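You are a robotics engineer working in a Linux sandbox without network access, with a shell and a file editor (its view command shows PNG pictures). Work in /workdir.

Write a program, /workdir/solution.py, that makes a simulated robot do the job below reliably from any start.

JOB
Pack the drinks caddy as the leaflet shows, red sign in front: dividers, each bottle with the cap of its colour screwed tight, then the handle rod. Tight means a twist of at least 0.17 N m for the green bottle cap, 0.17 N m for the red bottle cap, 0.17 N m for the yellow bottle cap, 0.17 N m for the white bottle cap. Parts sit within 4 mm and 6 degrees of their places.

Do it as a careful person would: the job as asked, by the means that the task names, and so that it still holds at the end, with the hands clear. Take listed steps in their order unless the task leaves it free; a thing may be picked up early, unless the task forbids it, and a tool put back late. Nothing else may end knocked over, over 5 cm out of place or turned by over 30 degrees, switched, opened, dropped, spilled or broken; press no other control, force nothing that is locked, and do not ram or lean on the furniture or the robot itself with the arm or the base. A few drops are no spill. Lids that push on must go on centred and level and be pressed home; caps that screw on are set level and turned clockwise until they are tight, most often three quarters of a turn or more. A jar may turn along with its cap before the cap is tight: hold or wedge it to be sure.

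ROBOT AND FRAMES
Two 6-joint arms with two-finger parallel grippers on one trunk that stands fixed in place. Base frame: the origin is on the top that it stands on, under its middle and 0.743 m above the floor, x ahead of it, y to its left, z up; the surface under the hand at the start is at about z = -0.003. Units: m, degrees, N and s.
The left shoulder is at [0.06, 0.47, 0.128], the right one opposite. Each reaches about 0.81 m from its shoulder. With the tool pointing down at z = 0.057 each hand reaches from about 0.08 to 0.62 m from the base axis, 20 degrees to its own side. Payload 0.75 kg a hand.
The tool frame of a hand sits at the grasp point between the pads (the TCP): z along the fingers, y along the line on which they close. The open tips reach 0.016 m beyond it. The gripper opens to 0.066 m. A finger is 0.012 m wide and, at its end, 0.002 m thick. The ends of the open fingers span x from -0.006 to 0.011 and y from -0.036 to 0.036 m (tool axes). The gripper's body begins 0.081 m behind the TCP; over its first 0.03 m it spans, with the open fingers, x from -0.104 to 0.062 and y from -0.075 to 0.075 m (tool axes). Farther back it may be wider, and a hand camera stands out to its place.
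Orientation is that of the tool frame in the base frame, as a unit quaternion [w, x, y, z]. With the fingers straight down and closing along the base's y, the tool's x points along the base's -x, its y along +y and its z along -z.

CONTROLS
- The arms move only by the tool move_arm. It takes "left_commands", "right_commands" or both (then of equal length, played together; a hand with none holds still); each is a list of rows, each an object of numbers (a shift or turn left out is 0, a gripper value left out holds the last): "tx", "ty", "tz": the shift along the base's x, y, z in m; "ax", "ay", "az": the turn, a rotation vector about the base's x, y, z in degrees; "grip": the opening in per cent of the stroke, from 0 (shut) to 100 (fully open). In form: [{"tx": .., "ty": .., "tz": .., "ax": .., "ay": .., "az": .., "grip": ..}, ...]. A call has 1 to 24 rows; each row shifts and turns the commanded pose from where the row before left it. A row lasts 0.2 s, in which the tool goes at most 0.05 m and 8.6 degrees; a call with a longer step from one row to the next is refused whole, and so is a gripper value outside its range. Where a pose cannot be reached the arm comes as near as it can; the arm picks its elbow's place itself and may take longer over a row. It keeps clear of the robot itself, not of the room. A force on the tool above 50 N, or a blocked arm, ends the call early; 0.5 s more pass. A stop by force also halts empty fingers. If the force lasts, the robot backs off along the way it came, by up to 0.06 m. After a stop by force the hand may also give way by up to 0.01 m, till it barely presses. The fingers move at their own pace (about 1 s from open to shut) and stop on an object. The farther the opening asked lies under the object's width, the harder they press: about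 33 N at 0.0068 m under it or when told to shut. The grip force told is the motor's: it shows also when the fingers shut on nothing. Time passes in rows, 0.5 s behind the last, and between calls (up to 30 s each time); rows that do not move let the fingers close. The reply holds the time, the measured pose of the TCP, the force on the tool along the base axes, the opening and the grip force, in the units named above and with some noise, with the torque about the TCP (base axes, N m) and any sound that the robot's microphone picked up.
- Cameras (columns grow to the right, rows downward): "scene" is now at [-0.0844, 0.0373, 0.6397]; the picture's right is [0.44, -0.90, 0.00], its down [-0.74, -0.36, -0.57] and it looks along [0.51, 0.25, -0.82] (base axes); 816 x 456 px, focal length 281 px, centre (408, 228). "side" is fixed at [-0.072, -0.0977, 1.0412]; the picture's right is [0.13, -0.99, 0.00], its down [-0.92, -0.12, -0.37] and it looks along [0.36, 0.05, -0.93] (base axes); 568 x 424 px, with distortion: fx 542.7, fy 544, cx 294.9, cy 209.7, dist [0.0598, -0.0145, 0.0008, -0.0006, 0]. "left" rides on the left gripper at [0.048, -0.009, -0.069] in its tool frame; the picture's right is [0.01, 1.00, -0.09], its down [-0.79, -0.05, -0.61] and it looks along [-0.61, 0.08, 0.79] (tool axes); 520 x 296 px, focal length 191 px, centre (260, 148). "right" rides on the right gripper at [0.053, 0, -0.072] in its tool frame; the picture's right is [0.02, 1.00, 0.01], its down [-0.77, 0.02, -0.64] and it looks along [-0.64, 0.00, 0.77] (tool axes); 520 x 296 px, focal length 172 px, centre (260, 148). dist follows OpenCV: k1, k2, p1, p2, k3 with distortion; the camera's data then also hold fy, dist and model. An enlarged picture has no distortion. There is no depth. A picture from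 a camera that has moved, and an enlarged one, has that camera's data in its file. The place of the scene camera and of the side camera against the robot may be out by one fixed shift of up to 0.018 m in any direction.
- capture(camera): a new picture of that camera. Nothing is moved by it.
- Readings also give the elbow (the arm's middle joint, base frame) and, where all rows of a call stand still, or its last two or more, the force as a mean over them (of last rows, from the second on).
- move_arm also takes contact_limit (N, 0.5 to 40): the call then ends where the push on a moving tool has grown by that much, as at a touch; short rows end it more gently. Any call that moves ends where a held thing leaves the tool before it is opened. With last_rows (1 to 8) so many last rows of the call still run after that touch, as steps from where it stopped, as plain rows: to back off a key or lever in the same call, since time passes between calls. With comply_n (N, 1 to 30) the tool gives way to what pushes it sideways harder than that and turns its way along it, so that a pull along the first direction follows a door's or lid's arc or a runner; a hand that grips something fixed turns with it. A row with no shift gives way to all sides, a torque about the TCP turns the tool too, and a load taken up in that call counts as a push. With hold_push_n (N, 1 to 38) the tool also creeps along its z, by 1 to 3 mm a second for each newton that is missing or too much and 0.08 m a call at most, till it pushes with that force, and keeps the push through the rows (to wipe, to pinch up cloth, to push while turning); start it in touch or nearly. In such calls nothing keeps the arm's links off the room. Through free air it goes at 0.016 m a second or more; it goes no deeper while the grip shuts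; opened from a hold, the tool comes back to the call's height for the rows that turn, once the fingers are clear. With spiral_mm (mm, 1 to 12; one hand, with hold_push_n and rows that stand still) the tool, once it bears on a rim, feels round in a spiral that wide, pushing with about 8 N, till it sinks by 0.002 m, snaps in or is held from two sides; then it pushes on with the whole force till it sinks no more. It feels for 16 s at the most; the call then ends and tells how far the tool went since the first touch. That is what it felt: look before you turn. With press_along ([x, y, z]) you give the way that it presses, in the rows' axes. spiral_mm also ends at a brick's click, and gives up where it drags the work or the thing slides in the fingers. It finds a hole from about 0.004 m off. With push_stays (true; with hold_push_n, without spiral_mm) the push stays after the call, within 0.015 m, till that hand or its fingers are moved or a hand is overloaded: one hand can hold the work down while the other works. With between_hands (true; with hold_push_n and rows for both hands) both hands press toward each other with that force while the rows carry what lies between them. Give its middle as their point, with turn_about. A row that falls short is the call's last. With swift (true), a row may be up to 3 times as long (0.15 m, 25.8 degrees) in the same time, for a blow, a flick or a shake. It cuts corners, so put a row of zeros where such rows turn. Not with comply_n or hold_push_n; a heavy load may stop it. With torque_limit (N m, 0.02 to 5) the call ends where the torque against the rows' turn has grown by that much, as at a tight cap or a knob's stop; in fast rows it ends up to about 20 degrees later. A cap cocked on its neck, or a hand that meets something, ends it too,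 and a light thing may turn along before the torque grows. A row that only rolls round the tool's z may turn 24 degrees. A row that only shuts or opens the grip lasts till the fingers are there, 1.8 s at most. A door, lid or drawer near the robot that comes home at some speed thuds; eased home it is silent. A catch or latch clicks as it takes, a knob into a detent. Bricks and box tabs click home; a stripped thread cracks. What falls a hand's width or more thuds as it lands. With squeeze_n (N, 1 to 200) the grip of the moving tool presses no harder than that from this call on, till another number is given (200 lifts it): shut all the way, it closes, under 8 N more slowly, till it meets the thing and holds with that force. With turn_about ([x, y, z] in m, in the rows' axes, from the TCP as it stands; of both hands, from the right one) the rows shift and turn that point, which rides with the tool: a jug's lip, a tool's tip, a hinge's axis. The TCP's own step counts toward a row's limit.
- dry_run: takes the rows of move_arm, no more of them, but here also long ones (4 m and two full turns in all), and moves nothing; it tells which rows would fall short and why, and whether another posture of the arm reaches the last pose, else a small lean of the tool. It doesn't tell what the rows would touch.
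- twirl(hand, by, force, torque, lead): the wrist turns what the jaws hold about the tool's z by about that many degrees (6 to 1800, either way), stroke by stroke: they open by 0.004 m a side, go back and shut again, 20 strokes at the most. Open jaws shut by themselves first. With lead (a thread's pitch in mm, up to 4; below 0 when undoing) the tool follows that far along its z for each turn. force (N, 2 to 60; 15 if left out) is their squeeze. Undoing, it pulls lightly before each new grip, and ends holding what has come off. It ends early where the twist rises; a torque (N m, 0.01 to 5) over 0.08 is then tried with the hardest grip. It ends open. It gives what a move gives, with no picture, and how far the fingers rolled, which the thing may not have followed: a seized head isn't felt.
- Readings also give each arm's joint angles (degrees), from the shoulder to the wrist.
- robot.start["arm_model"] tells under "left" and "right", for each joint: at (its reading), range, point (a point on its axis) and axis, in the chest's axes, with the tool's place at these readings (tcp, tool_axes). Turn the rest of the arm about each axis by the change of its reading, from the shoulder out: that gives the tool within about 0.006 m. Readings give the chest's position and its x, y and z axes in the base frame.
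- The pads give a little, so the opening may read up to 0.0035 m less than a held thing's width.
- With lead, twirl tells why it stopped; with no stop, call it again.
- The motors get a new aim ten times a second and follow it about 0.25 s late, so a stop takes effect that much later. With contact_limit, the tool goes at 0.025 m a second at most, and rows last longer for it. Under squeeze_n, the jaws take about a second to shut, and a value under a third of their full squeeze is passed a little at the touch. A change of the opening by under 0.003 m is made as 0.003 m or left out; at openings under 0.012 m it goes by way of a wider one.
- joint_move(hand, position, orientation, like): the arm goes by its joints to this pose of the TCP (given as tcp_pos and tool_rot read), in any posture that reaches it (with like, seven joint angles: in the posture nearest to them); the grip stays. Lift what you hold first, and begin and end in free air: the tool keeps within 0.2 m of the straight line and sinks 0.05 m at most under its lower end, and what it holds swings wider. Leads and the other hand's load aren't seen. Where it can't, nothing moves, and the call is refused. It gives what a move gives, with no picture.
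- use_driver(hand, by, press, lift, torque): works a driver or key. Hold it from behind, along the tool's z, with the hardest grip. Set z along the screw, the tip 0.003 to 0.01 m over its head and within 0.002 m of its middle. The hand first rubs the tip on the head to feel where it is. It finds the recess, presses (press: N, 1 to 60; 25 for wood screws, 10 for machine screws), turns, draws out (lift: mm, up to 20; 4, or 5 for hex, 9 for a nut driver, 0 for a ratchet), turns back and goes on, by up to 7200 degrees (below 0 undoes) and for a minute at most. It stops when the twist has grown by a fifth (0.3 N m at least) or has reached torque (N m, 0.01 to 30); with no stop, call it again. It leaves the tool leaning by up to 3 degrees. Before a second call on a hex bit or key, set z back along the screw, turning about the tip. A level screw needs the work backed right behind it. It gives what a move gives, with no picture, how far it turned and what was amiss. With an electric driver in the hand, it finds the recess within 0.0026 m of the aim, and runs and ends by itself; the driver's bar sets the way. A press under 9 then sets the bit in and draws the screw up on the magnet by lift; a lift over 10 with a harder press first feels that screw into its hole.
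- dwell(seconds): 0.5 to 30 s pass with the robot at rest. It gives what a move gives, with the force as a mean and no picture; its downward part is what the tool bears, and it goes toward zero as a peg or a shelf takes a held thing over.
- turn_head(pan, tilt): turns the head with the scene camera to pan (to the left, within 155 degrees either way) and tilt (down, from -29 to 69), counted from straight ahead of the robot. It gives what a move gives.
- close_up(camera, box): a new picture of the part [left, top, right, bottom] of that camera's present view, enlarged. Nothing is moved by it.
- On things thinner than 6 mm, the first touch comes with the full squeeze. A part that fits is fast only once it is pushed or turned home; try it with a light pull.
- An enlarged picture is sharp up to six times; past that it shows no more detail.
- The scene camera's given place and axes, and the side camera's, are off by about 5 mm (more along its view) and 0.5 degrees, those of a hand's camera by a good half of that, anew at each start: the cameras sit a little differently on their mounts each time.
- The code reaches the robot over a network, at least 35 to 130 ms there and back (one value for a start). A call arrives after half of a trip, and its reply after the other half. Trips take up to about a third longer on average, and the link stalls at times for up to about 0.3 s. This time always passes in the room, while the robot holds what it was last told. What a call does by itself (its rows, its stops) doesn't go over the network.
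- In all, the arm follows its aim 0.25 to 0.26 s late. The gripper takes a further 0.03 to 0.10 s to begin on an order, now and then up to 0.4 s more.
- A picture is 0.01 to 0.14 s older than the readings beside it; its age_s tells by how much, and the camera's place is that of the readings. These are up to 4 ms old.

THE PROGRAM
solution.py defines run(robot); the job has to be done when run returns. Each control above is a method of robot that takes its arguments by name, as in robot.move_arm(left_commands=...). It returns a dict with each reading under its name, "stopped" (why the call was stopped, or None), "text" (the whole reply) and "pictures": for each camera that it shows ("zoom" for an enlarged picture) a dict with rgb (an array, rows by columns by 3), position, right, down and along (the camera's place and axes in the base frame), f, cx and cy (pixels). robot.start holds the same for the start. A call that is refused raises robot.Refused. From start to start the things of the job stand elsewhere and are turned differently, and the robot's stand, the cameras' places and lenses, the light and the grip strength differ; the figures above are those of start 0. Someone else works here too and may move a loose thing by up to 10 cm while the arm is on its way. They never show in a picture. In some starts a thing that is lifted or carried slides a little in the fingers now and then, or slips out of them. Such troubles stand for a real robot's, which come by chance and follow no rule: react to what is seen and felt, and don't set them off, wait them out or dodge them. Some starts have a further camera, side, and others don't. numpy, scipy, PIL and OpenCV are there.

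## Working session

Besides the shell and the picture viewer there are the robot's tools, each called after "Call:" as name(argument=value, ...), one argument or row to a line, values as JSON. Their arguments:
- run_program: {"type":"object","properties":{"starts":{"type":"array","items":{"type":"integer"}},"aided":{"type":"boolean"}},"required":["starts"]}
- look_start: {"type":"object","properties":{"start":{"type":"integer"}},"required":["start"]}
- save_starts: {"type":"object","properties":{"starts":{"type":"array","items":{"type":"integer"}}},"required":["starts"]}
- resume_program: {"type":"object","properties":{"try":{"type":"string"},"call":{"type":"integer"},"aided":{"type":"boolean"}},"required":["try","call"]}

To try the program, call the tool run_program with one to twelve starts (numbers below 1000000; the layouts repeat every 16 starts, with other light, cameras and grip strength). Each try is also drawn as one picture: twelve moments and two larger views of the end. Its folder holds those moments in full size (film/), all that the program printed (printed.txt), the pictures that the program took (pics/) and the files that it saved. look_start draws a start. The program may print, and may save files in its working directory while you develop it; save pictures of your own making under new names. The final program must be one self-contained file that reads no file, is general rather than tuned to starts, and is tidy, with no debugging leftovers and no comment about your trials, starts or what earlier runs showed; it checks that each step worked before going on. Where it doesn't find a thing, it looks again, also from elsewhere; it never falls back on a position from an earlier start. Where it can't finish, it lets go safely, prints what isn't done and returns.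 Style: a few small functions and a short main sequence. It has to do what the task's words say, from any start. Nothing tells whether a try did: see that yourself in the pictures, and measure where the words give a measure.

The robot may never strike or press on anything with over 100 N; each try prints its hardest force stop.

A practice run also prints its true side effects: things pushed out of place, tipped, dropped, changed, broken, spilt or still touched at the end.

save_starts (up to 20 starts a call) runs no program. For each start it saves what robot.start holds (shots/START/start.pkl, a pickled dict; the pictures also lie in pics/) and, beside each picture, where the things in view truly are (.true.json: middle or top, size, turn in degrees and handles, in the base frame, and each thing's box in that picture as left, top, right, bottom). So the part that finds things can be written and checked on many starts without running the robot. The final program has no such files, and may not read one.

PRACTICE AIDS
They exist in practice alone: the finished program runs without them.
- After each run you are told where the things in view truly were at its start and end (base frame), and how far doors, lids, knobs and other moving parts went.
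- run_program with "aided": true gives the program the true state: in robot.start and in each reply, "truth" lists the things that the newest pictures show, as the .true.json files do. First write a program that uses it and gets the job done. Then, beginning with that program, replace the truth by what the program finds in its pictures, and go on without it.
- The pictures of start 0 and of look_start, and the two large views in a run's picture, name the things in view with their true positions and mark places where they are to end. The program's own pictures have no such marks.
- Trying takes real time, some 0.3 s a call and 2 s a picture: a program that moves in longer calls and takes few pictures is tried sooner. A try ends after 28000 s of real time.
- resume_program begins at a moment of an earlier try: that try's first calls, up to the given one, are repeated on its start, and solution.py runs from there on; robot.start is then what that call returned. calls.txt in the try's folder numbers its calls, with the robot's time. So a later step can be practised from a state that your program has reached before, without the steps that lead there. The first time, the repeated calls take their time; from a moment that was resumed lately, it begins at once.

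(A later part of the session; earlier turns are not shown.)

```bash
cd /workdir; ls; ls runs; wc -l src/*; cat dev/build.sh; cat src/a_geometry.py src/b_shapes.py
```

```text
__pycache__
dev
pics
runs
shots
solution.py
src
start0
w
002_start1
004_start1
005_start1
006_start9
007_start5
008_start5
009_start16
009_start17
009_start18
009_start19
009_start20
009_start21
009_start22
009_start23
010_start24
010_start25
010_start26
010_start27
010_start28
010_start29
010_start30
010_start31
011_start0
011_start1
011_start6
011_start9
012_start0
012_start1
012_start6
012_start9
013_start0
014_start1
015_start0
015_start3
016_start3
017_start3
018_start0
018_start1
018_start2
018_start3
019_start0
019_start2
019_start3
019_start4
020_start0
020_start2
020_start3
020_start4
021_start0
021_start2
021_start3
021_start5
022_start2
023_start2
024_start0
024_start2
024_start4
025_start4
026_start4
027_start4
  106 src/a_geometry.py
  179 src/b_shapes.py
  209 src/c_vision.py
  193 src/d_arm.py
  115 src/e_finding.py
   71 src/f_planning.py
  234 src/g_handling.py
  273 src/h_job.py
 1380 total
#!/bin/bash
# build.sh [experiment [checkpoint file]]
cd /workdir
if [ -z "$1" ]; then cat src/*.py > solution.py; else cat src/*.py dev/hook.py dev/$1.py > solution.py; fi
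if [ -n "$2" ]; then echo "CP = '$(cat $2)'" >> solution.py; echo "FROM = ${3:-$(basename $2 .txt | cut -c4-)}" >> solution.py; fi
python3 -m py_compile solution.py
"""Pack the drinks caddy: dividers, bottles, caps, handle rod."""
from contextlib import contextmanager, suppress
from functools import lru_cache

import cv2
import numpy as np
from numpy.linalg import inv, norm
from scipy.spatial import ConvexHull
from scipy.spatial.transform import Rotation

MM = 0.001


class Trouble(Exception):
    """A step that did not work."""


# ---------------------------------------------------------------- geometry

def rot(*vector):
    """Rotation matrix of a rotation vector in degrees."""
    return Rotation.from_rotvec(np.ravel(vector).astype(float), degrees=True).as_matrix()


def rotvec(R):
    return Rotation.from_matrix(R[:3, :3]).as_rotvec(degrees=True)


def pose(p=(0, 0, 0), R=np.eye(3)):
    T = np.eye(4)
    T[:3, :3], T[:3, 3] = R, p
    return T


def apply(T, points):
    return np.asarray(points) @ T[:3, :3].T + T[:3, 3]


def nudged(T, shift=(0, 0, 0), turn=(0, 0, 0)):
    """T shifted, and turned about its own origin, along the base axes."""
    return pose(T[:3, 3] + shift, rot(turn) @ T[:3, :3])


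def raised(T, height):
    return nudged(T, (0, 0, height))


def gap(A, B):
    """The shift and the turn that take pose A to pose B."""
    return B[:3, 3] - A[:3, 3], rotvec(B[:3, :3] @ A[:3, :3].T)


def along(T, distance):
    """T moved along its own z."""
    return nudged(T, distance * T[:3, 2])


def unit(v):
    return np.asarray(v, float) / norm(v)


def heading(T):
    return np.degrees(np.arctan2(T[1, 0], T[0, 0]))


def wrap(angle, period=360):
    return (angle + period / 2) % period - period / 2


def grid(*axes):
    return np.stack(np.meshgrid(*axes, indexing="ij"), -1).reshape(-1, len(axes)).astype(float)


def span(half, step):
    n = np.ceil(half / step)
    return np.arange(-n, n + 1) * step


class Placed:
    """Something with a pose T. It may ride on a carrier, and then keeps its seat on that."""

    def __init__(self, seat, carrier=None):
        self.seat, self.carrier = seat, carrier

    @property
    def T(self):
        return self.carrier.T @ self.seat if self.carrier else self.seat

    @T.setter
    def T(self, T):
        self.seat = inv(self.carrier.T) @ T if self.carrier else T

    def ride(self, carrier):
        self.carrier, self.T = carrier, self.T

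    def rides(self, thing):
        return self is thing or bool(self.carrier and self.carrier.rides(thing))

    def hinge(self, rider):
        """The frame in which a rider's small shifts and turns are told."""
        return pose(rider.T[:3, 3], self.T[:3, :3])

    def frame(self):
        return self.carrier.hinge(self) if self.carrier else pose(self.T[:3, 3])


# ---------------------------------------------------------------- shapes (mm, at scale 1)

class Shape:
    """Convex solids and sample points on their edges. Marks add edges but hide nothing.

    It goes into its place along its way, tip first.
    """

    def __init__(self, solids, marks=(), spacing=2.0, crease=0.8, way=(0, 0, -1), tip=(0, 0, 0)):
        self.way, self.tip = np.array(way), tip
        hulls = [ConvexHull(points) for points in [*solids, *marks]]
        self.planes = [np.unique(h.equations.round(5), axis=0) for h in hulls[:len(solids)]]
        self.corners = np.vstack(solids)
        self.middle, self.radius = (self.corners.min(0) + self.corners.max(0)) / 2, norm(np.ptp(self.corners, axis=0)) / 2
        self.skin = np.vstack([self.surface(h) for h in hulls[:len(solids)]])
        rows = np.vstack([self.edge_rows(h, k, spacing) for k, h in enumerate(hulls)])
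        points, n1, n2, owner = rows[:, :3], rows[:, 6:9], rows[:, 9:12], rows[:, 13]
        mark, sharp = owner >= len(solids), (n1 * n2).sum(1) < crease
        a, b, c = (self.inside(points + 0.1 * (i * n1 + j * n2), owner) & ~mark
                   for i, j in ((1, -1), (-1, 1), (1, 1)))
        concave = sharp & c & (a != b)
        n1[concave & a] *= -1
        n2[concave & b] *= -1
        keep = np.where(mark, sharp, ~(a | b | c) | concave)
        self.points, self.tangents, self.n1, self.n2 = np.split(rows[keep, :12], 4, axis=1)
        self.lengths, self.sharp = rows[keep, 12], sharp[keep]

    @staticmethod
    def edge_rows(hull, owner, spacing):
        rows, normals = [], hull.equations[:, :3]
        for i, neighbours in enumerate(hull.neighbors):
            for j in neighbours[(neighbours > i) & (normals[neighbours] @ normals[i] < 0.9999)]:
                a, b = hull.points[np.intersect1d(hull.simplices[i], hull.simplices[j])]
                n = int(np.ceil(norm(b - a) / spacing))
                rest = np.r_[unit(b - a), normals[i], normals[j], norm(b - a) / n, owner]
                rows += [np.r_[a + (k + 0.5) / n * (b - a), rest] for k in range(n)]
        return np.array(rows)

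    @staticmethod
    def surface(hull, spacing=6):
        weights = grid(*[np.linspace(0, 1, int(norm(np.ptp(hull.points, axis=0)) / spacing) + 2)] * 2)
        weights = weights[weights.sum(1) < 1.001]
        points = (np.c_[weights, 1 - weights.sum(1)] @ hull.points[hull.simplices]).reshape(-1, 3)
        return np.vstack([hull.points, points[np.unique(points // spacing, axis=0, return_index=True)[1]]])

    def distance(self, points):
        """How near the nearest of the points comes; below 0 if one is inside."""
        near = points[((points > self.corners.min(0) - 30) & (points < self.corners.max(0) + 30)).all(1)]
        return min((p[:, :3] @ near.T + p[:, 3:]).max(0).min(initial=30) for p in self.planes)

    def inside(self, points, owner=-1):
        return np.any([((points @ p[:, :3].T + p[:, 3]).max(1) < 0) & (owner != k)
                       for k, p in enumerate(self.planes)], axis=0)

    def outline(self, eye):
        """The samples on silhouettes, and on creases that face the eye."""
        rays = eye - self.points
        front1, front2 = (rays * self.n1).sum(1) > 0, (rays * self.n2).sum(1) > 0
        return np.flatnonzero((front1 != front2) | (front1 & self.sharp))

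    def hides(self, eye, points, margin=-0.15):
        rays = points - eye
        end, hidden = 1 - 0.5 / norm(rays, axis=1), np.zeros(len(points), bool)
        for p in self.planes:
            slope = rays @ p[:, :3].T + 1e-12
            t = -(p[:, :3] @ eye + p[:, 3] - margin) / slope
            enter, leave = np.where(slope < 0, t, 0).max(1), np.where(slope > 0, t, 1).min(1)
            hidden |= np.maximum(enter, 0) < np.minimum(leave, end)
        return hidden


def circle(radius, n=32):
    a = np.arange(n) * 2 * np.pi / n
    return radius * np.c_[np.cos(a), np.sin(a)]


def prism(outline, axis, *levels):
    return np.vstack([np.insert(np.array(outline, float), axis, v, axis=1) for v in levels])


def rounded(a, b, c):
    corner = np.array([(a, b - c), (a - 0.3 * c, b - 0.3 * c), (a - c, b)])
    return np.vstack([corner * signs for signs in grid((-1, 1), (-1, 1))])


FLOOR, RIB_TOP, WALL_TOP, POST_X, HOLE_Z, CADDY_TOP = 8.0, 53.4, 55.2, 65.0, 179.0, 195.7
DIVIDER_TOP, NECK_TOP, CAP_TOP, ROD_END = 66.0, 124.0, 18.0, 83.5


def caddy_shape():
    """x runs from post to post; the red sign is on the -y wall."""
    solids, marks = [grid((-60.4, 60.4), (-50.7, 50.7), (0, FLOOR))], []
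    for e in (-1, 1):
        end = (e * 60.4, e * 69.5)
        solids += [grid((-69.5, 69.5), (e * 50.7, e * 57), (0, WALL_TOP)),
                   grid(end, (-57, 57), (0, WALL_TOP)),
                   grid(end, (-15.5, 15.5), (WALL_TOP, 166.5)),
                   prism(circle(CADDY_TOP - HOLE_Z) + (0, HOLE_Z), 0, *end)]
        marks.append(prism(circle(7.6, 24) + (0, HOLE_Z), 0, *end))
        for rib in ((-5.2, -3.2), (3.2, 5.2)):
            solids += [grid((e * 57.7, e * 60.4), rib, (FLOOR, RIB_TOP)),
                       grid(rib, (e * 48, e * 50.7), (FLOOR, RIB_TOP))]
    return Shape(solids, marks)


def divider_shape(half, slot_on_top):
    top = DIVIDER_TOP
    side = [(half - 2, 0), (half, 4), (half, top - 18), (half - 18, top)]
    side += [(5, top), (3, top - 4), (3, 0)] if slot_on_top else [(3, top), (3, 4), (5, 0)]
    bridge = grid((-3, 3), (-2.5, 2.5), (0, 30) if slot_on_top else (30, top))
    return Shape([prism(np.array(side) * (e, 1), 1, -2.5, 2.5) for e in (-1, 1)] + [bridge])


def bottle_shape():
    body = np.vstack([prism(rounded(21, 16, 6.5), 2, 0), prism(rounded(25, 20, 6.5), 2, 3, 91.5),
                      prism(circle(15, 16), 2, 107)])
    collar, neck = prism(circle(16.6), 2, 107, 108.7), prism(circle(13), 2, 108.7, NECK_TOP)
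    label = grid((-18, 18), (-20.1, 20.1), (51, 79.3))
    return Shape([body, collar, neck], [label], crease=0.3)


def fingertip_shape(opening):
    """The last 26 mm of both fingers, in the tool frame."""
    g = opening / 2
    tips = Shape([np.vstack([grid((-1.3, 8.3), (e * g, e * (g + 1.8)), (16,)),
                             grid((-9.3, 14.2), (e * (g + 1.9), e * (g + 11.5)), (-10,))])
                  for e in (-1, 1)], spacing=1, crease=-1)
    tips.n2[tips.points[:, 2] < -9] = tips.n1[tips.points[:, 2] < -9]
    return tips


@lru_cache(None)
def hand_shape(opening):
    """Fingers, rail, wrist and camera bracket, in the tool frame."""
    g = opening / 2
    sections = ((16, -1.3, 8.3, 0, 2), (-38, -19, 25, 3.5, 24), (-60, -28, 34, 5, 26), (-81, -18, 24, 5, 26))
    fingers = [np.vstack([grid((x0, x1), (e * (g + y0), e * (g + y1)), (z,)) for z, x0, x1, y0, y1 in sections])
               for e in (-1, 1)]
    boxes = (((-33, 24), (-75, 75), (-110, -81)), ((-38, 24), (-30, 30), (-230, -110)),
             ((-108, -38), (-22, 22), (-158, -111)), ((24, 62), (-10, 10), (-110, -85)))
    return Shape(fingers + [grid(*b) for b in boxes], spacing=200)


CADDY, BOTTLE = caddy_shape(), bottle_shape()
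LONG, SHORT = divider_shape(60, True), divider_shape(50, False)
CAP = Shape([np.vstack([prism(circle(17.5), 2, 0, CAP_TOP - 1.4), prism(circle(16.4), 2, CAP_TOP)])], crease=0.7)
ROD = Shape([np.vstack([prism(circle(7, 24), 0, 4 - ROD_END, ROD_END - 4),
                        prism(circle(5.2, 24), 0, -ROD_END, ROD_END)])], way=(1, 0, 0), tip=(ROD_END, 0, 0))


class Body(Placed):
    """A shape in the room."""

    def __init__(self, name, shape, seat=np.eye(4), scale=1.0, carrier=None):
        super().__init__(seat, carrier)
        self.name, self.shape, self.scale, self.known = name, shape, scale, False

    def world(self, points):
        return apply(self.T, np.asarray(points) * self.scale * MM)

    def local(self, points):
        return apply(inv(self.T), points) / (self.scale * MM)

    def at(self, point, R=np.eye(3)):
        """The seat, on this body, of a frame at one of its points."""
        return pose(np.asarray(point) * self.scale * MM, R)

    def bounds(self, margin=0.0):
        corners = self.shape.corners
        return self.world(grid(*zip(corners.min(0) - margin, corners.max(0) + margin)))

    def distance(self, other):
        """How near another body comes, in mm; 30 at the most."""
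        if norm(self.local(other.world(other.shape.middle)) - self.shape.middle) > 1.1 * (self.shape.radius + other.shape.radius) + 30:
            return 30
        return min(self.shape.distance(self.local(other.world(other.shape.points[::3]))),
                   other.shape.distance(other.local(self.world(self.shape.corners))))
```

```bash
cd /workdir; cat src/c_vision.py src/d_arm.py
```

```text
# ---------------------------------------------------------------- fitting shapes to pictures

def camera_pose(picture):
    U, _, Vt = np.linalg.svd(np.c_[picture["right"], picture["down"], picture["along"]])
    return pose(picture["position"], U @ Vt)


class View(Placed):
    """A picture at the pose of its camera, and the hands that block its sight."""

    def __init__(self, picture, camera, hands=()):
        super().__init__(np.eye(4), camera)
        self.f, self.centre = picture["f"], np.array([picture["cx"], picture["cy"]]) - 0.5
        self.rgb = np.asarray(picture["rgb"], np.uint8)
        self.size = np.array(self.rgb.shape[1::-1])
        self.log = np.log(cv2.GaussianBlur(self.rgb.astype(np.float32), (0, 0), 0.7) + 25)
        self.hands, self.distances, self.maps, self.margin = hands, None, {}, 0.7

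    def project(self, points):
        x = apply(inv(self.T), points)
        return self.centre + self.f * x[..., :2] / np.maximum(x[..., 2:], MM)

    def pixels(self, points, motions):
        """Columns and rows of the points after each of many motions (4 x 4)."""
        x = np.float32((inv(self.T) @ motions)[:, :3]) @ np.float32(np.c_[points, np.ones(len(points))].T)
        return np.float32(self.f) * x[:, :2] / np.maximum(x[:, 2:], MM) + np.float32(self.centre)[:, None]

    def sample(self, maps, layers, points, motions):
        """For each motion, the mean over the points of what their layers of the maps hold."""
        u, v = np.int32(self.pixels(points, motions) + 0.5).swapaxes(0, 1)
        inside = (u >= 0) & (u < self.size[0]) & (v >= 0) & (v < self.size[1])
        return (maps[layers, v * inside, u * inside] * inside).sum(1) / max(len(points), 1)

    def contains(self, X):
        uv = self.project(X)
        return (apply(inv(self.T), X)[:, 2] > 0.02) & (uv > 3).all(1) & (uv < self.size - 4).all(1)

    def visible(self, X, bodies):
        """Indices of the points of the first body that are in the picture and not hidden."""
        eye, uv, index = self.T[:3, 3], self.project(X), np.flatnonzero(self.contains(X))
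        for other in [*self.hands, *bodies]:
            box = self.project(other.bounds(5))
            if len(index) and (box.min(0) < uv[index].max(0)).all() and (box.max(0) > uv[index].min(0)).all():
                margin = -0.15 if other is bodies[0] else self.margin if other in bodies or self.rides(other.carrier) else 5
                index = index[~other.shape.hides(other.local(eye), other.local(X[index]), margin)]
        return index

    def edges(self, body, others=()):
        """Indices of the body's edge samples that can be seen."""
        index = body.shape.outline(body.local(self.T[:3, 3]))
        return index[self.visible(body.world(body.shape.points[index]), list(dict.fromkeys([body, *others])))]

    def tints(self):
        """Log red/green and green/blue of each pixel, against the picture's grey."""
        return -np.diff(self.log - np.median(self.log[::4, ::4], axis=(0, 1)), axis=2)

    def tint(self, X, bodies):
        """The tint of the more colourful half of the points in sight."""
        u, v = np.int32(self.project(X[self.visible(X, bodies)]) + 0.5).T
        tints = self.tints()[v, u]
        strength = norm(tints, axis=1)
        return np.median(tints[strength >= np.median(strength)], axis=0) if len(u) else np.zeros(2)

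    def trace(self, body, index):
        """Place, pixel, image direction and weight (by image length) of edge samples."""
        shape = body.shape
        X = body.world(shape.points[index])
        uv = self.project(X)
        way = (self.project(body.world(shape.points[index] + 0.01 * shape.tangents[index])) - uv) * 100
        size = norm(way, axis=1) + 1e-9
        return X, uv, way / size[:, None], np.minimum(size * shape.lengths[index], 6) / 6

    def nearest_edges(self, uv, way, sigma):
        """The offset across each sample to the likeliest picture edge, and a weight from 0 to 1."""
        steps = span(int(2.5 * sigma + 3), 1)
        lines = uv[:, None] + steps[:, None] * (way[:, ::-1] * (-1, 1))[:, None]
        profile = np.mean([cv2.remap(self.log, (lines + a * way[:, None]).astype(np.float32), None,
                                     cv2.INTER_LINEAR, borderMode=cv2.BORDER_REPLICATE)
                           for a in (-1.5, 0, 1.5)], axis=0)
        slope = norm(profile[:, 2:] - profile[:, :-2], axis=2)
        a, b, c = slope[:, :-2], slope[:, 1:-1], slope[:, 2:]
        peak = (b > a) & (b >= c)
        offset = peak * (steps[2:-2] + 0.5 * (c - a) / np.maximum(2 * b - a - c, 1e-6))
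        weight = peak * b ** 2 / (b ** 2 + 0.1 ** 2) * (0.5 + 0.5 * b / (slope.max(1, keepdims=True) + 1e-6))
        weight = weight * np.exp(-0.5 * (offset / sigma) ** 2)
        best = np.arange(len(uv)), weight.argmax(1)
        return offset[best], weight[best]

    def closeness(self, tolerance):
        """For each of 8 edge directions, a map of how near such an edge is, less the local mean."""
        if self.distances is None:
            smooth = cv2.GaussianBlur(self.log, (0, 0), 0.8)
            gx, gy = (cv2.Sobel(smooth, cv2.CV_32F, *d) for d in ((1, 0), (0, 1)))
            strongest = (gx ** 2 + gy ** 2).argmax(2)[..., None]
            gx, gy = (np.take_along_axis(g, strongest, 2)[..., 0] for g in (gx, gy))
            edges = cv2.Canny(np.int16(gx * 500), np.int16(gy * 500), 45, 100, L2gradient=True) > 0
            angle = np.degrees(np.arctan2(gy, gx)) + 90
            self.distances = [cv2.distanceTransform(np.uint8(~edges | (abs(wrap(angle - 22.5 * k, 180)) > 20)),
                                                    cv2.DIST_L2, 3) for k in range(8)]
        if tolerance not in self.maps:
            maps = [np.exp(-0.5 * np.minimum(d / tolerance, 9) ** 2) for d in self.distances]
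            self.maps[tolerance] = np.array([m - 0.7 * cv2.blur(m, (8 * tolerance + 1,) * 2) for m in maps])
        return self.maps[tolerance]


def fit(views, bodies, free, others=(), sigmas=(3, 2, 1.3, 1), scale_sd=0.0):
    """Move the free things till the bodies' edges lie on those in the pictures.

    free maps each thing to six standard deviations (mm, degrees) of its present pose.
    Returns the share of the visible edges that the pictures show, of each body and of "all".
    """
    things = list(free)
    sd = np.r_[np.ravel([free[t] for t in things]), scale_sd]
    moved = np.zeros(len(sd))
    for sigma in sigmas:
        seen = [(v, b, v.edges(b, [*bodies, *others])) for v in views for b in bodies]
        for _ in range(2):
            A, y, tally = np.eye(len(sd)), -moved, {b: np.zeros(2) for b in bodies}
            for view, body, index in (s for s in seen if len(s[2])):
                X, uv, way, length = view.trace(body, index)
                offset, weight = view.nearest_edges(uv, way, sigma)
                tally[body] += weight @ length, length.sum()
                across, T = way[:, ::-1] * (-1, 1), view.T
                g = np.c_[across * view.f, -((uv - view.centre) * across).sum(1)] @ T[:3, :3].T
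                g /= ((X - T[:3, 3]) @ T[:3, 2])[:, None]
                J = np.zeros((len(X), len(sd)))
                J[:, -1] = (g * (X - body.T[:3, 3])).sum(1)
                for k, thing in enumerate(things):
                    if body.rides(thing) != view.rides(thing):
                        F = thing.frame()
                        R = F[:3, :3] * (1 if body.rides(thing) else -1)
                        J[:, 6 * k:6 * k + 6] = np.c_[g @ R * MM, np.radians(np.cross(X - F[:3, 3], g)) @ R]
                J, weight = J * sd, weight * length / (2 * sigma ** 2)
                A, y = A + J.T @ (J * weight[:, None]), y + J.T @ (weight * offset)
            step = np.linalg.solve(A, y)
            moved += step
            for thing, change in zip(things, (sd * step)[:-1].reshape(-1, 1, 6)):
                thing.T = motions_of(thing, change)[0] @ thing.T
            for body in bodies:
                body.scale *= 1 + scale_sd * step[-1]
    return {b: found / (total + 3) for b, (found, total) in {**tally, "all": sum(tally.values())}.items()}


class Outline:
    """A sample of the edges that a view shows of some bodies, to try many small motions on."""

    def __init__(self, view, bodies, others=(), count=160):
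        traces = [view.trace(b, view.edges(b, [*bodies, *others])) for b in bodies]
        X, _, way, length = (np.concatenate(column) for column in zip(*traces))
        direction = np.round(np.degrees(np.arctan2(way[:, 1], way[:, 0])) / 22.5).astype(int) % 8
        weight = length / np.sqrt(np.bincount(direction, length)[direction] + 3)
        pick = np.searchsorted(np.cumsum(weight), np.linspace(0.001, 0.999, count * (len(X) > 8)) * weight.sum())
        self.view, self.points, self.direction = view, X[pick], direction[pick]

    def scores(self, motions, maps):
        return self.view.sample(maps, self.direction, self.points, motions)


def motions_of(thing, changes):
    """The motions (4 x 4) that shift a thing and turn it about its origin by rows of mm and degrees."""
    origin, axes = thing.frame()[:3, 3], thing.frame()[:3, :3]
    motions = np.tile(np.eye(4), (len(changes), 1, 1))
    motions[:, :3, :3] = Rotation.from_rotvec(changes[:, 3:] @ axes.T, degrees=True).as_matrix()
    motions[:, :3, 3] = origin - motions[:, :3, :3] @ origin + changes[:, :3] @ axes.T * MM
    return motions


def peaks(scores, places, apart, count):
    """Indices of the best scores whose places lie apart from each other."""
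    scores, found = np.array(scores, float), []
    while len(found) < count and np.isfinite(scores).any():
        found.append(scores.argmax())
        scores[norm(places - places[found[-1]], axis=1) < apart] = -np.inf
    return found


def search(thing, sd, views, bodies, others=()):
    """Move one thing to where the pictures agree best, within a few standard deviations (mm, degrees)."""
    outlines = [o for view in views for o in [Outline(view, bodies, others)] if o.points.size]
    random, steps = np.random.default_rng(0), np.zeros((1, 6))

    def motions(steps):
        return inv(motions_of(thing, steps * sd)) if views[0].rides(thing) else motions_of(thing, steps * sd)

    spreads = [norm(o.view.pixels(o.points, motions(random.normal(size=(50, 6)))).std(0), axis=0).mean() for o in outlines]
    for width, count, keep in ((1.3, 5000, 8), (0.4, 500, 5), (0.15, 500, 1)) if outlines else ():
        steps = (steps[:, None] + width * random.normal(size=(count, 6))).reshape(-1, 6)
        scores = np.mean([o.scores(motions(steps), o.view.closeness(int(np.clip(spread * width ** 0.6 / 7, 2, 12))))
                          for o, spread in zip(outlines, spreads)], axis=0)
        places = np.hstack([o.view.pixels(o.points[::20], motions(steps)).reshape(len(steps), -1) for o in outlines])
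        steps = steps[peaks(scores - 0.002 * (steps ** 2).sum(1), places, 0.8 * norm(spreads), keep)]
    thing.T = motions_of(thing, steps * sd)[0] @ thing.T


def match(thing, sd, views, bodies, others, widths=(0, 1, 1.7, 3)):
    """Fit one thing, searching ever more widely till the pictures show most of the bodies' edges. Returns that share."""
    start, results = thing.T, []
    for width in widths:
        thing.T = start
        if width:
            search(thing, width * np.array(sd), views, bodies, others)
        share = fit(views, bodies, {thing: max(width, 1) * np.array(sd)}, others)["all"]
        results.append((share - 0.01 * len(results), thing.T))
        if share > 0.6:
            break
    share, thing.T = max(results, key=lambda result: result[0])
    return share


# ---------------------------------------------------------------- the robot

DOWN = np.diag([-1.0, 1.0, -1.0])
STILL = (0, 0, 0)
STROKE = 66.0
PINCH = np.array([3.5, 0, 9]) * MM
UPPER_ARM, FOREARM, HAND = 0.306, 0.3, 0.2
HAND_CORNERS = np.vstack([grid((-33, 24), (-75, 0, 75), (-81,)), (62, 0, -65), (-108, 0, -111)]) * MM
BASE_REACH = (0.1, 0.08, 0.03)


class Arm(Placed):
    """One arm. Its pose is the true one: the reading plus the error that the cameras last showed."""

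    def __init__(self, rig, name):
        self.rig, self.name, self.side, self.carrier = rig, name, 1 if name == "left" else -1, None
        self.shoulder = np.add(rig.state["arm_model"][name]["point"][1], rig.state["chest position"])
        self.error, self.seen, self.drag = np.zeros((2, 3)), None, [1.5] * 3
        self.load = self.origin = None
        self.update()
        self.camera = Placed(inv(self.read) @ camera_pose(rig.state["pictures"][name]), self)

    def reading(self, name):
        return np.array(self.rig.state[f"{self.name}_{name}"])

    def update(self):
        position, quaternion, width = map(self.reading, ("tcp_pos", "tool_rot", "grip_width"))
        self.read = pose(position, Rotation.from_quat(np.roll(quaternion, -1)).as_matrix())
        self.seat, self.opening = nudged(self.read, *self.error), width / MM

    @Placed.T.setter
    def T(self, T):
        self.seat, self.error = T, np.array(gap(self.read, T))

    def hinge(self, rider):
        return self.T @ pose(PINCH)

    def hand(self):
        return Body(self.name, hand_shape(round(self.opening)), carrier=self)

    def doubt(self):
        """Standard deviations of its pose (mm, degrees): they grow with the way since the last look."""
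        if self.seen is None:
            return np.array([8, 8, 8, 3, 3, 4.5])
        shift, turn = gap(self.seen, self.read)
        way = 20 * norm(shift) + 0.04 * norm(turn)
        return np.array([1, 1, 1, 0.35, 0.35, 0.45]) * (min(1 + way, 5) if way > 0.04 or self.opening < STROKE - 3 else 0.1)

    def pivot(self):
        """The frame that is steered: at the tip of the load, or else the tool's."""
        return pose(apply(inv(self.T), self.load.world(self.load.shape.tip))) if self.load else np.eye(4)

    def joints(self, T):
        """Stretch (0 to 1), then forearm roll, wrist pitch and wrist roll in degrees, for a tool pose."""
        T = nudged(T, *-self.error)
        wrist = T[:3, 3] - HAND * T[:3, 2] - self.shoulder
        reach = norm(wrist)
        across = unit([-wrist[1], wrist[0], 0])
        bend = np.arccos(np.clip((FOREARM ** 2 + reach ** 2 - UPPER_ARM ** 2) / (2 * FOREARM * reach), -1, 1))
        forearm, z = rot(np.degrees(bend) * across) @ unit(wrist), T[:3, 2]
        bent = z * np.copysign(1, self.reading("joint angles")[5])
        x = np.cross(unit(np.cross(forearm, bent)), z)
        angles = (np.arctan2(bent @ across, bent @ np.cross(across, forearm)), np.arccos(forearm @ z),
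                  np.arctan2(np.cross(x, T[:3, 0]) @ z, x @ T[:3, 0]))
        return reach / (UPPER_ARM + FOREARM), *np.degrees(angles)

    def slack(self, T):
        """How far a pose is inside the arm's range: below 0 out of reach, 1 or more at ease."""
        stretch, twist, pitch, roll = self.joints(T)
        T = nudged(T, *-self.error)
        x, y, _ = along(T, -HAND)[:3, 3]
        from_base = (apply(T, HAND_CORNERS) - self.shoulder) * (1, -self.side, 1) - BASE_REACH
        return min((0.985 - stretch) / 0.06, (stretch - 0.25) / 0.1, (100 - abs(twist)) / 40,
                   (120 - pitch) / 10, (pitch - 15) / 20, (168 - abs(roll)) / 20,
                   (np.hypot(x, max(y * self.side, 0)) - 0.065) / 0.025, from_base.max(1).min() / 0.025)

    def line(self, start, goal, step):
        """Poses along a straight line. They turn about the vertical, the way round that the wrist allows."""
        roll = self.joints(goal)[3] - self.joints(start)[3]
        start, goal = start @ self.pivot(), goal @ self.pivot()
        *_, z, w = Rotation.from_matrix((goal @ inv(start))[:3, :3]).as_quat()
        yaw = wrap(2 * np.degrees(np.arctan2(z, w)) + roll) - roll
        shift, tilt = gap(start, nudged(goal, turn=(0, 0, -yaw)))
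        n = int(max(norm(shift) / step, (norm(tilt) + abs(yaw)) / 8)) + 1
        return [nudged(nudged(start, t * shift, t * tilt), turn=(0, 0, t * yaw)) @ inv(self.pivot())
                for t in np.arange(n + 1) / n]

    def send(self, rows):
        """Play rows of (shift, turn) or (shift, turn, opening in mm)."""
        rows = [dict(zip(("tx", "ty", "tz", "ax", "ay", "az", "grip"),
                         map(float, [*row[0], *row[1], *(min(100, 100 * g / STROKE) for g in row[2:])])))
                for row in rows]
        for k in range(0, len(rows), 24):
            self.rig.call("move_arm", **{f"{self.name}_commands": rows[k:k + 24]})

    def move(self, goal, step=0.03):
        poses = [nudged(T, *-self.error) for T in self.line(self.T, goal, step)]
        self.send([gap(a, b) for a, b in zip(poses, poses[1:])])

    def reach(self, goal, step=0.03):
        """Move, and make up for it if the soft joints fall well short."""
        self.move(goal, step)
        if norm(self.miss(goal)[0]) > 8:
            self.move(goal, 0.01)

    def swing(self, goal, pitch):
        """Go by the joints, to the posture whose wrist is bent by about that much."""
        T = nudged(goal, *-self.error)
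        self.rig.call("joint_move", hand=self.name, position=T[:3, 3].tolist(),
                      orientation=np.roll(Rotation.from_matrix(T[:3, :3]).as_quat(), 1).tolist(),
                      like=[*self.reading("joint angles")[:4].tolist(), 0, pitch, 0])
        self.seen = None

    def miss(self, goal):
        """The shift in mm and the turn that the pivot still has to make to a goal."""
        shift, turn = gap(self.T @ self.pivot(), goal @ self.pivot())
        return shift / MM, turn

    def shift(self, shift, turn=STILL):
        """Shift the pivot by so many mm, and turn the tool about it."""
        self.move(nudged(self.T @ self.pivot(), np.multiply(shift, MM), turn) @ inv(self.pivot()), 0.005)

    def feed(self, goal, way=(0, 0, -1), step=4.0, limit=4.0):
        """Go to a goal along a way in short steps that mend the sideways error. False if something blocks it."""
        for _ in range(30):
            shift, turn = self.miss(goal)
            ahead = shift @ way
            if ahead < 1:
                return True
            self.shift(0.8 * (shift - ahead * np.array(way)) + min(step, ahead + 1.5) * np.array(way), 0.8 * turn)
            push = -self.reading("ft_force") @ way
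            if push > max(np.median(self.drag[-15:]), 1) + limit:
                return False
            if ahead - self.miss(goal)[0] @ way > step / 2:
                self.drag.append(push)
        return False

    def roll(self, angle):
        """Turn the wrist clockwise. Returns the twist against that, in N m."""
        rows, z = int(abs(angle) / 21) + 1, self.read[:3, 2]
        self.send([(STILL, angle / rows * z)] * rows)
        return -z @ self.reading("moment")

    def grip(self, opening):
        self.send([(STILL, STILL, opening)])


class Rig:
    """The robot: its last readings, its two arms and its cameras."""

    def __init__(self, robot):
        self.robot, self.state = robot, dict(robot.start)
        self.left, self.right = self.arms = [Arm(self, name) for name in ("left", "right")]
        self.head = Placed(camera_pose(self.state["pictures"]["scene"]))
        self.parts = {name: Body(name, shape) for kind, shape in KINDS.items() for name in TINTS if name.endswith(kind)}
        self.caddy, self.clarity = self.parts["caddy"], 0.62

    def known(self):
        return [part for part in self.parts.values() if part.known]

    def call(self, control, **arguments):
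        reply = getattr(self.robot, control)(**arguments)
        self.state.update({key: value for key, value in reply.items() if key != "pictures"})
        for arm in self.arms:
            arm.update()
        if reply["stopped"]:
            raise Trouble(reply["stopped"])
        return reply

    def aim_head(self, pan, tilt):
        self.call("turn_head", pan=pan, tilt=tilt)
        self.head.T = camera_pose(self.call("capture", camera="scene")["pictures"]["scene"])

    def view(self, points, arm=None):
        """A picture from an arm's camera or from the head, enlarged to the given points."""
        name, camera = (arm.name, arm.camera) if arm else ("scene", self.head)
        whole = View(self.state["pictures"][name], camera)
        uv = np.clip(whole.project(points), 0, whole.size)
        half = np.clip(max(np.ptp(uv, axis=0) / whole.size) / 2, 1 / 12, 1 / 2) * whole.size
        middle = np.clip((uv.min(0) + uv.max(0)) / 2, half, whole.size - half)
        box = [int(v) for v in (*(middle - half), *(middle + half))]
        picture = self.call("close_up", camera=name, box=box)["pictures"]["zoom"]
        return View(picture, camera, [a.hand() for a in self.arms])

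    def calibrate(self, arm):
        """Find where the hand camera truly sits, from the open fingertips in its picture."""
        tips = Body("fingertips", fingertip_shape(arm.opening), carrier=arm)
        view = self.view(tips.bounds(8), arm)
        view.hands, sd = [], [4, 4, 4, 0.05, 0.05, 0.05]
        search(arm.camera, sd, [view], [tips])
        return fit([view], [tips], {arm.camera: sd})[tips]
```

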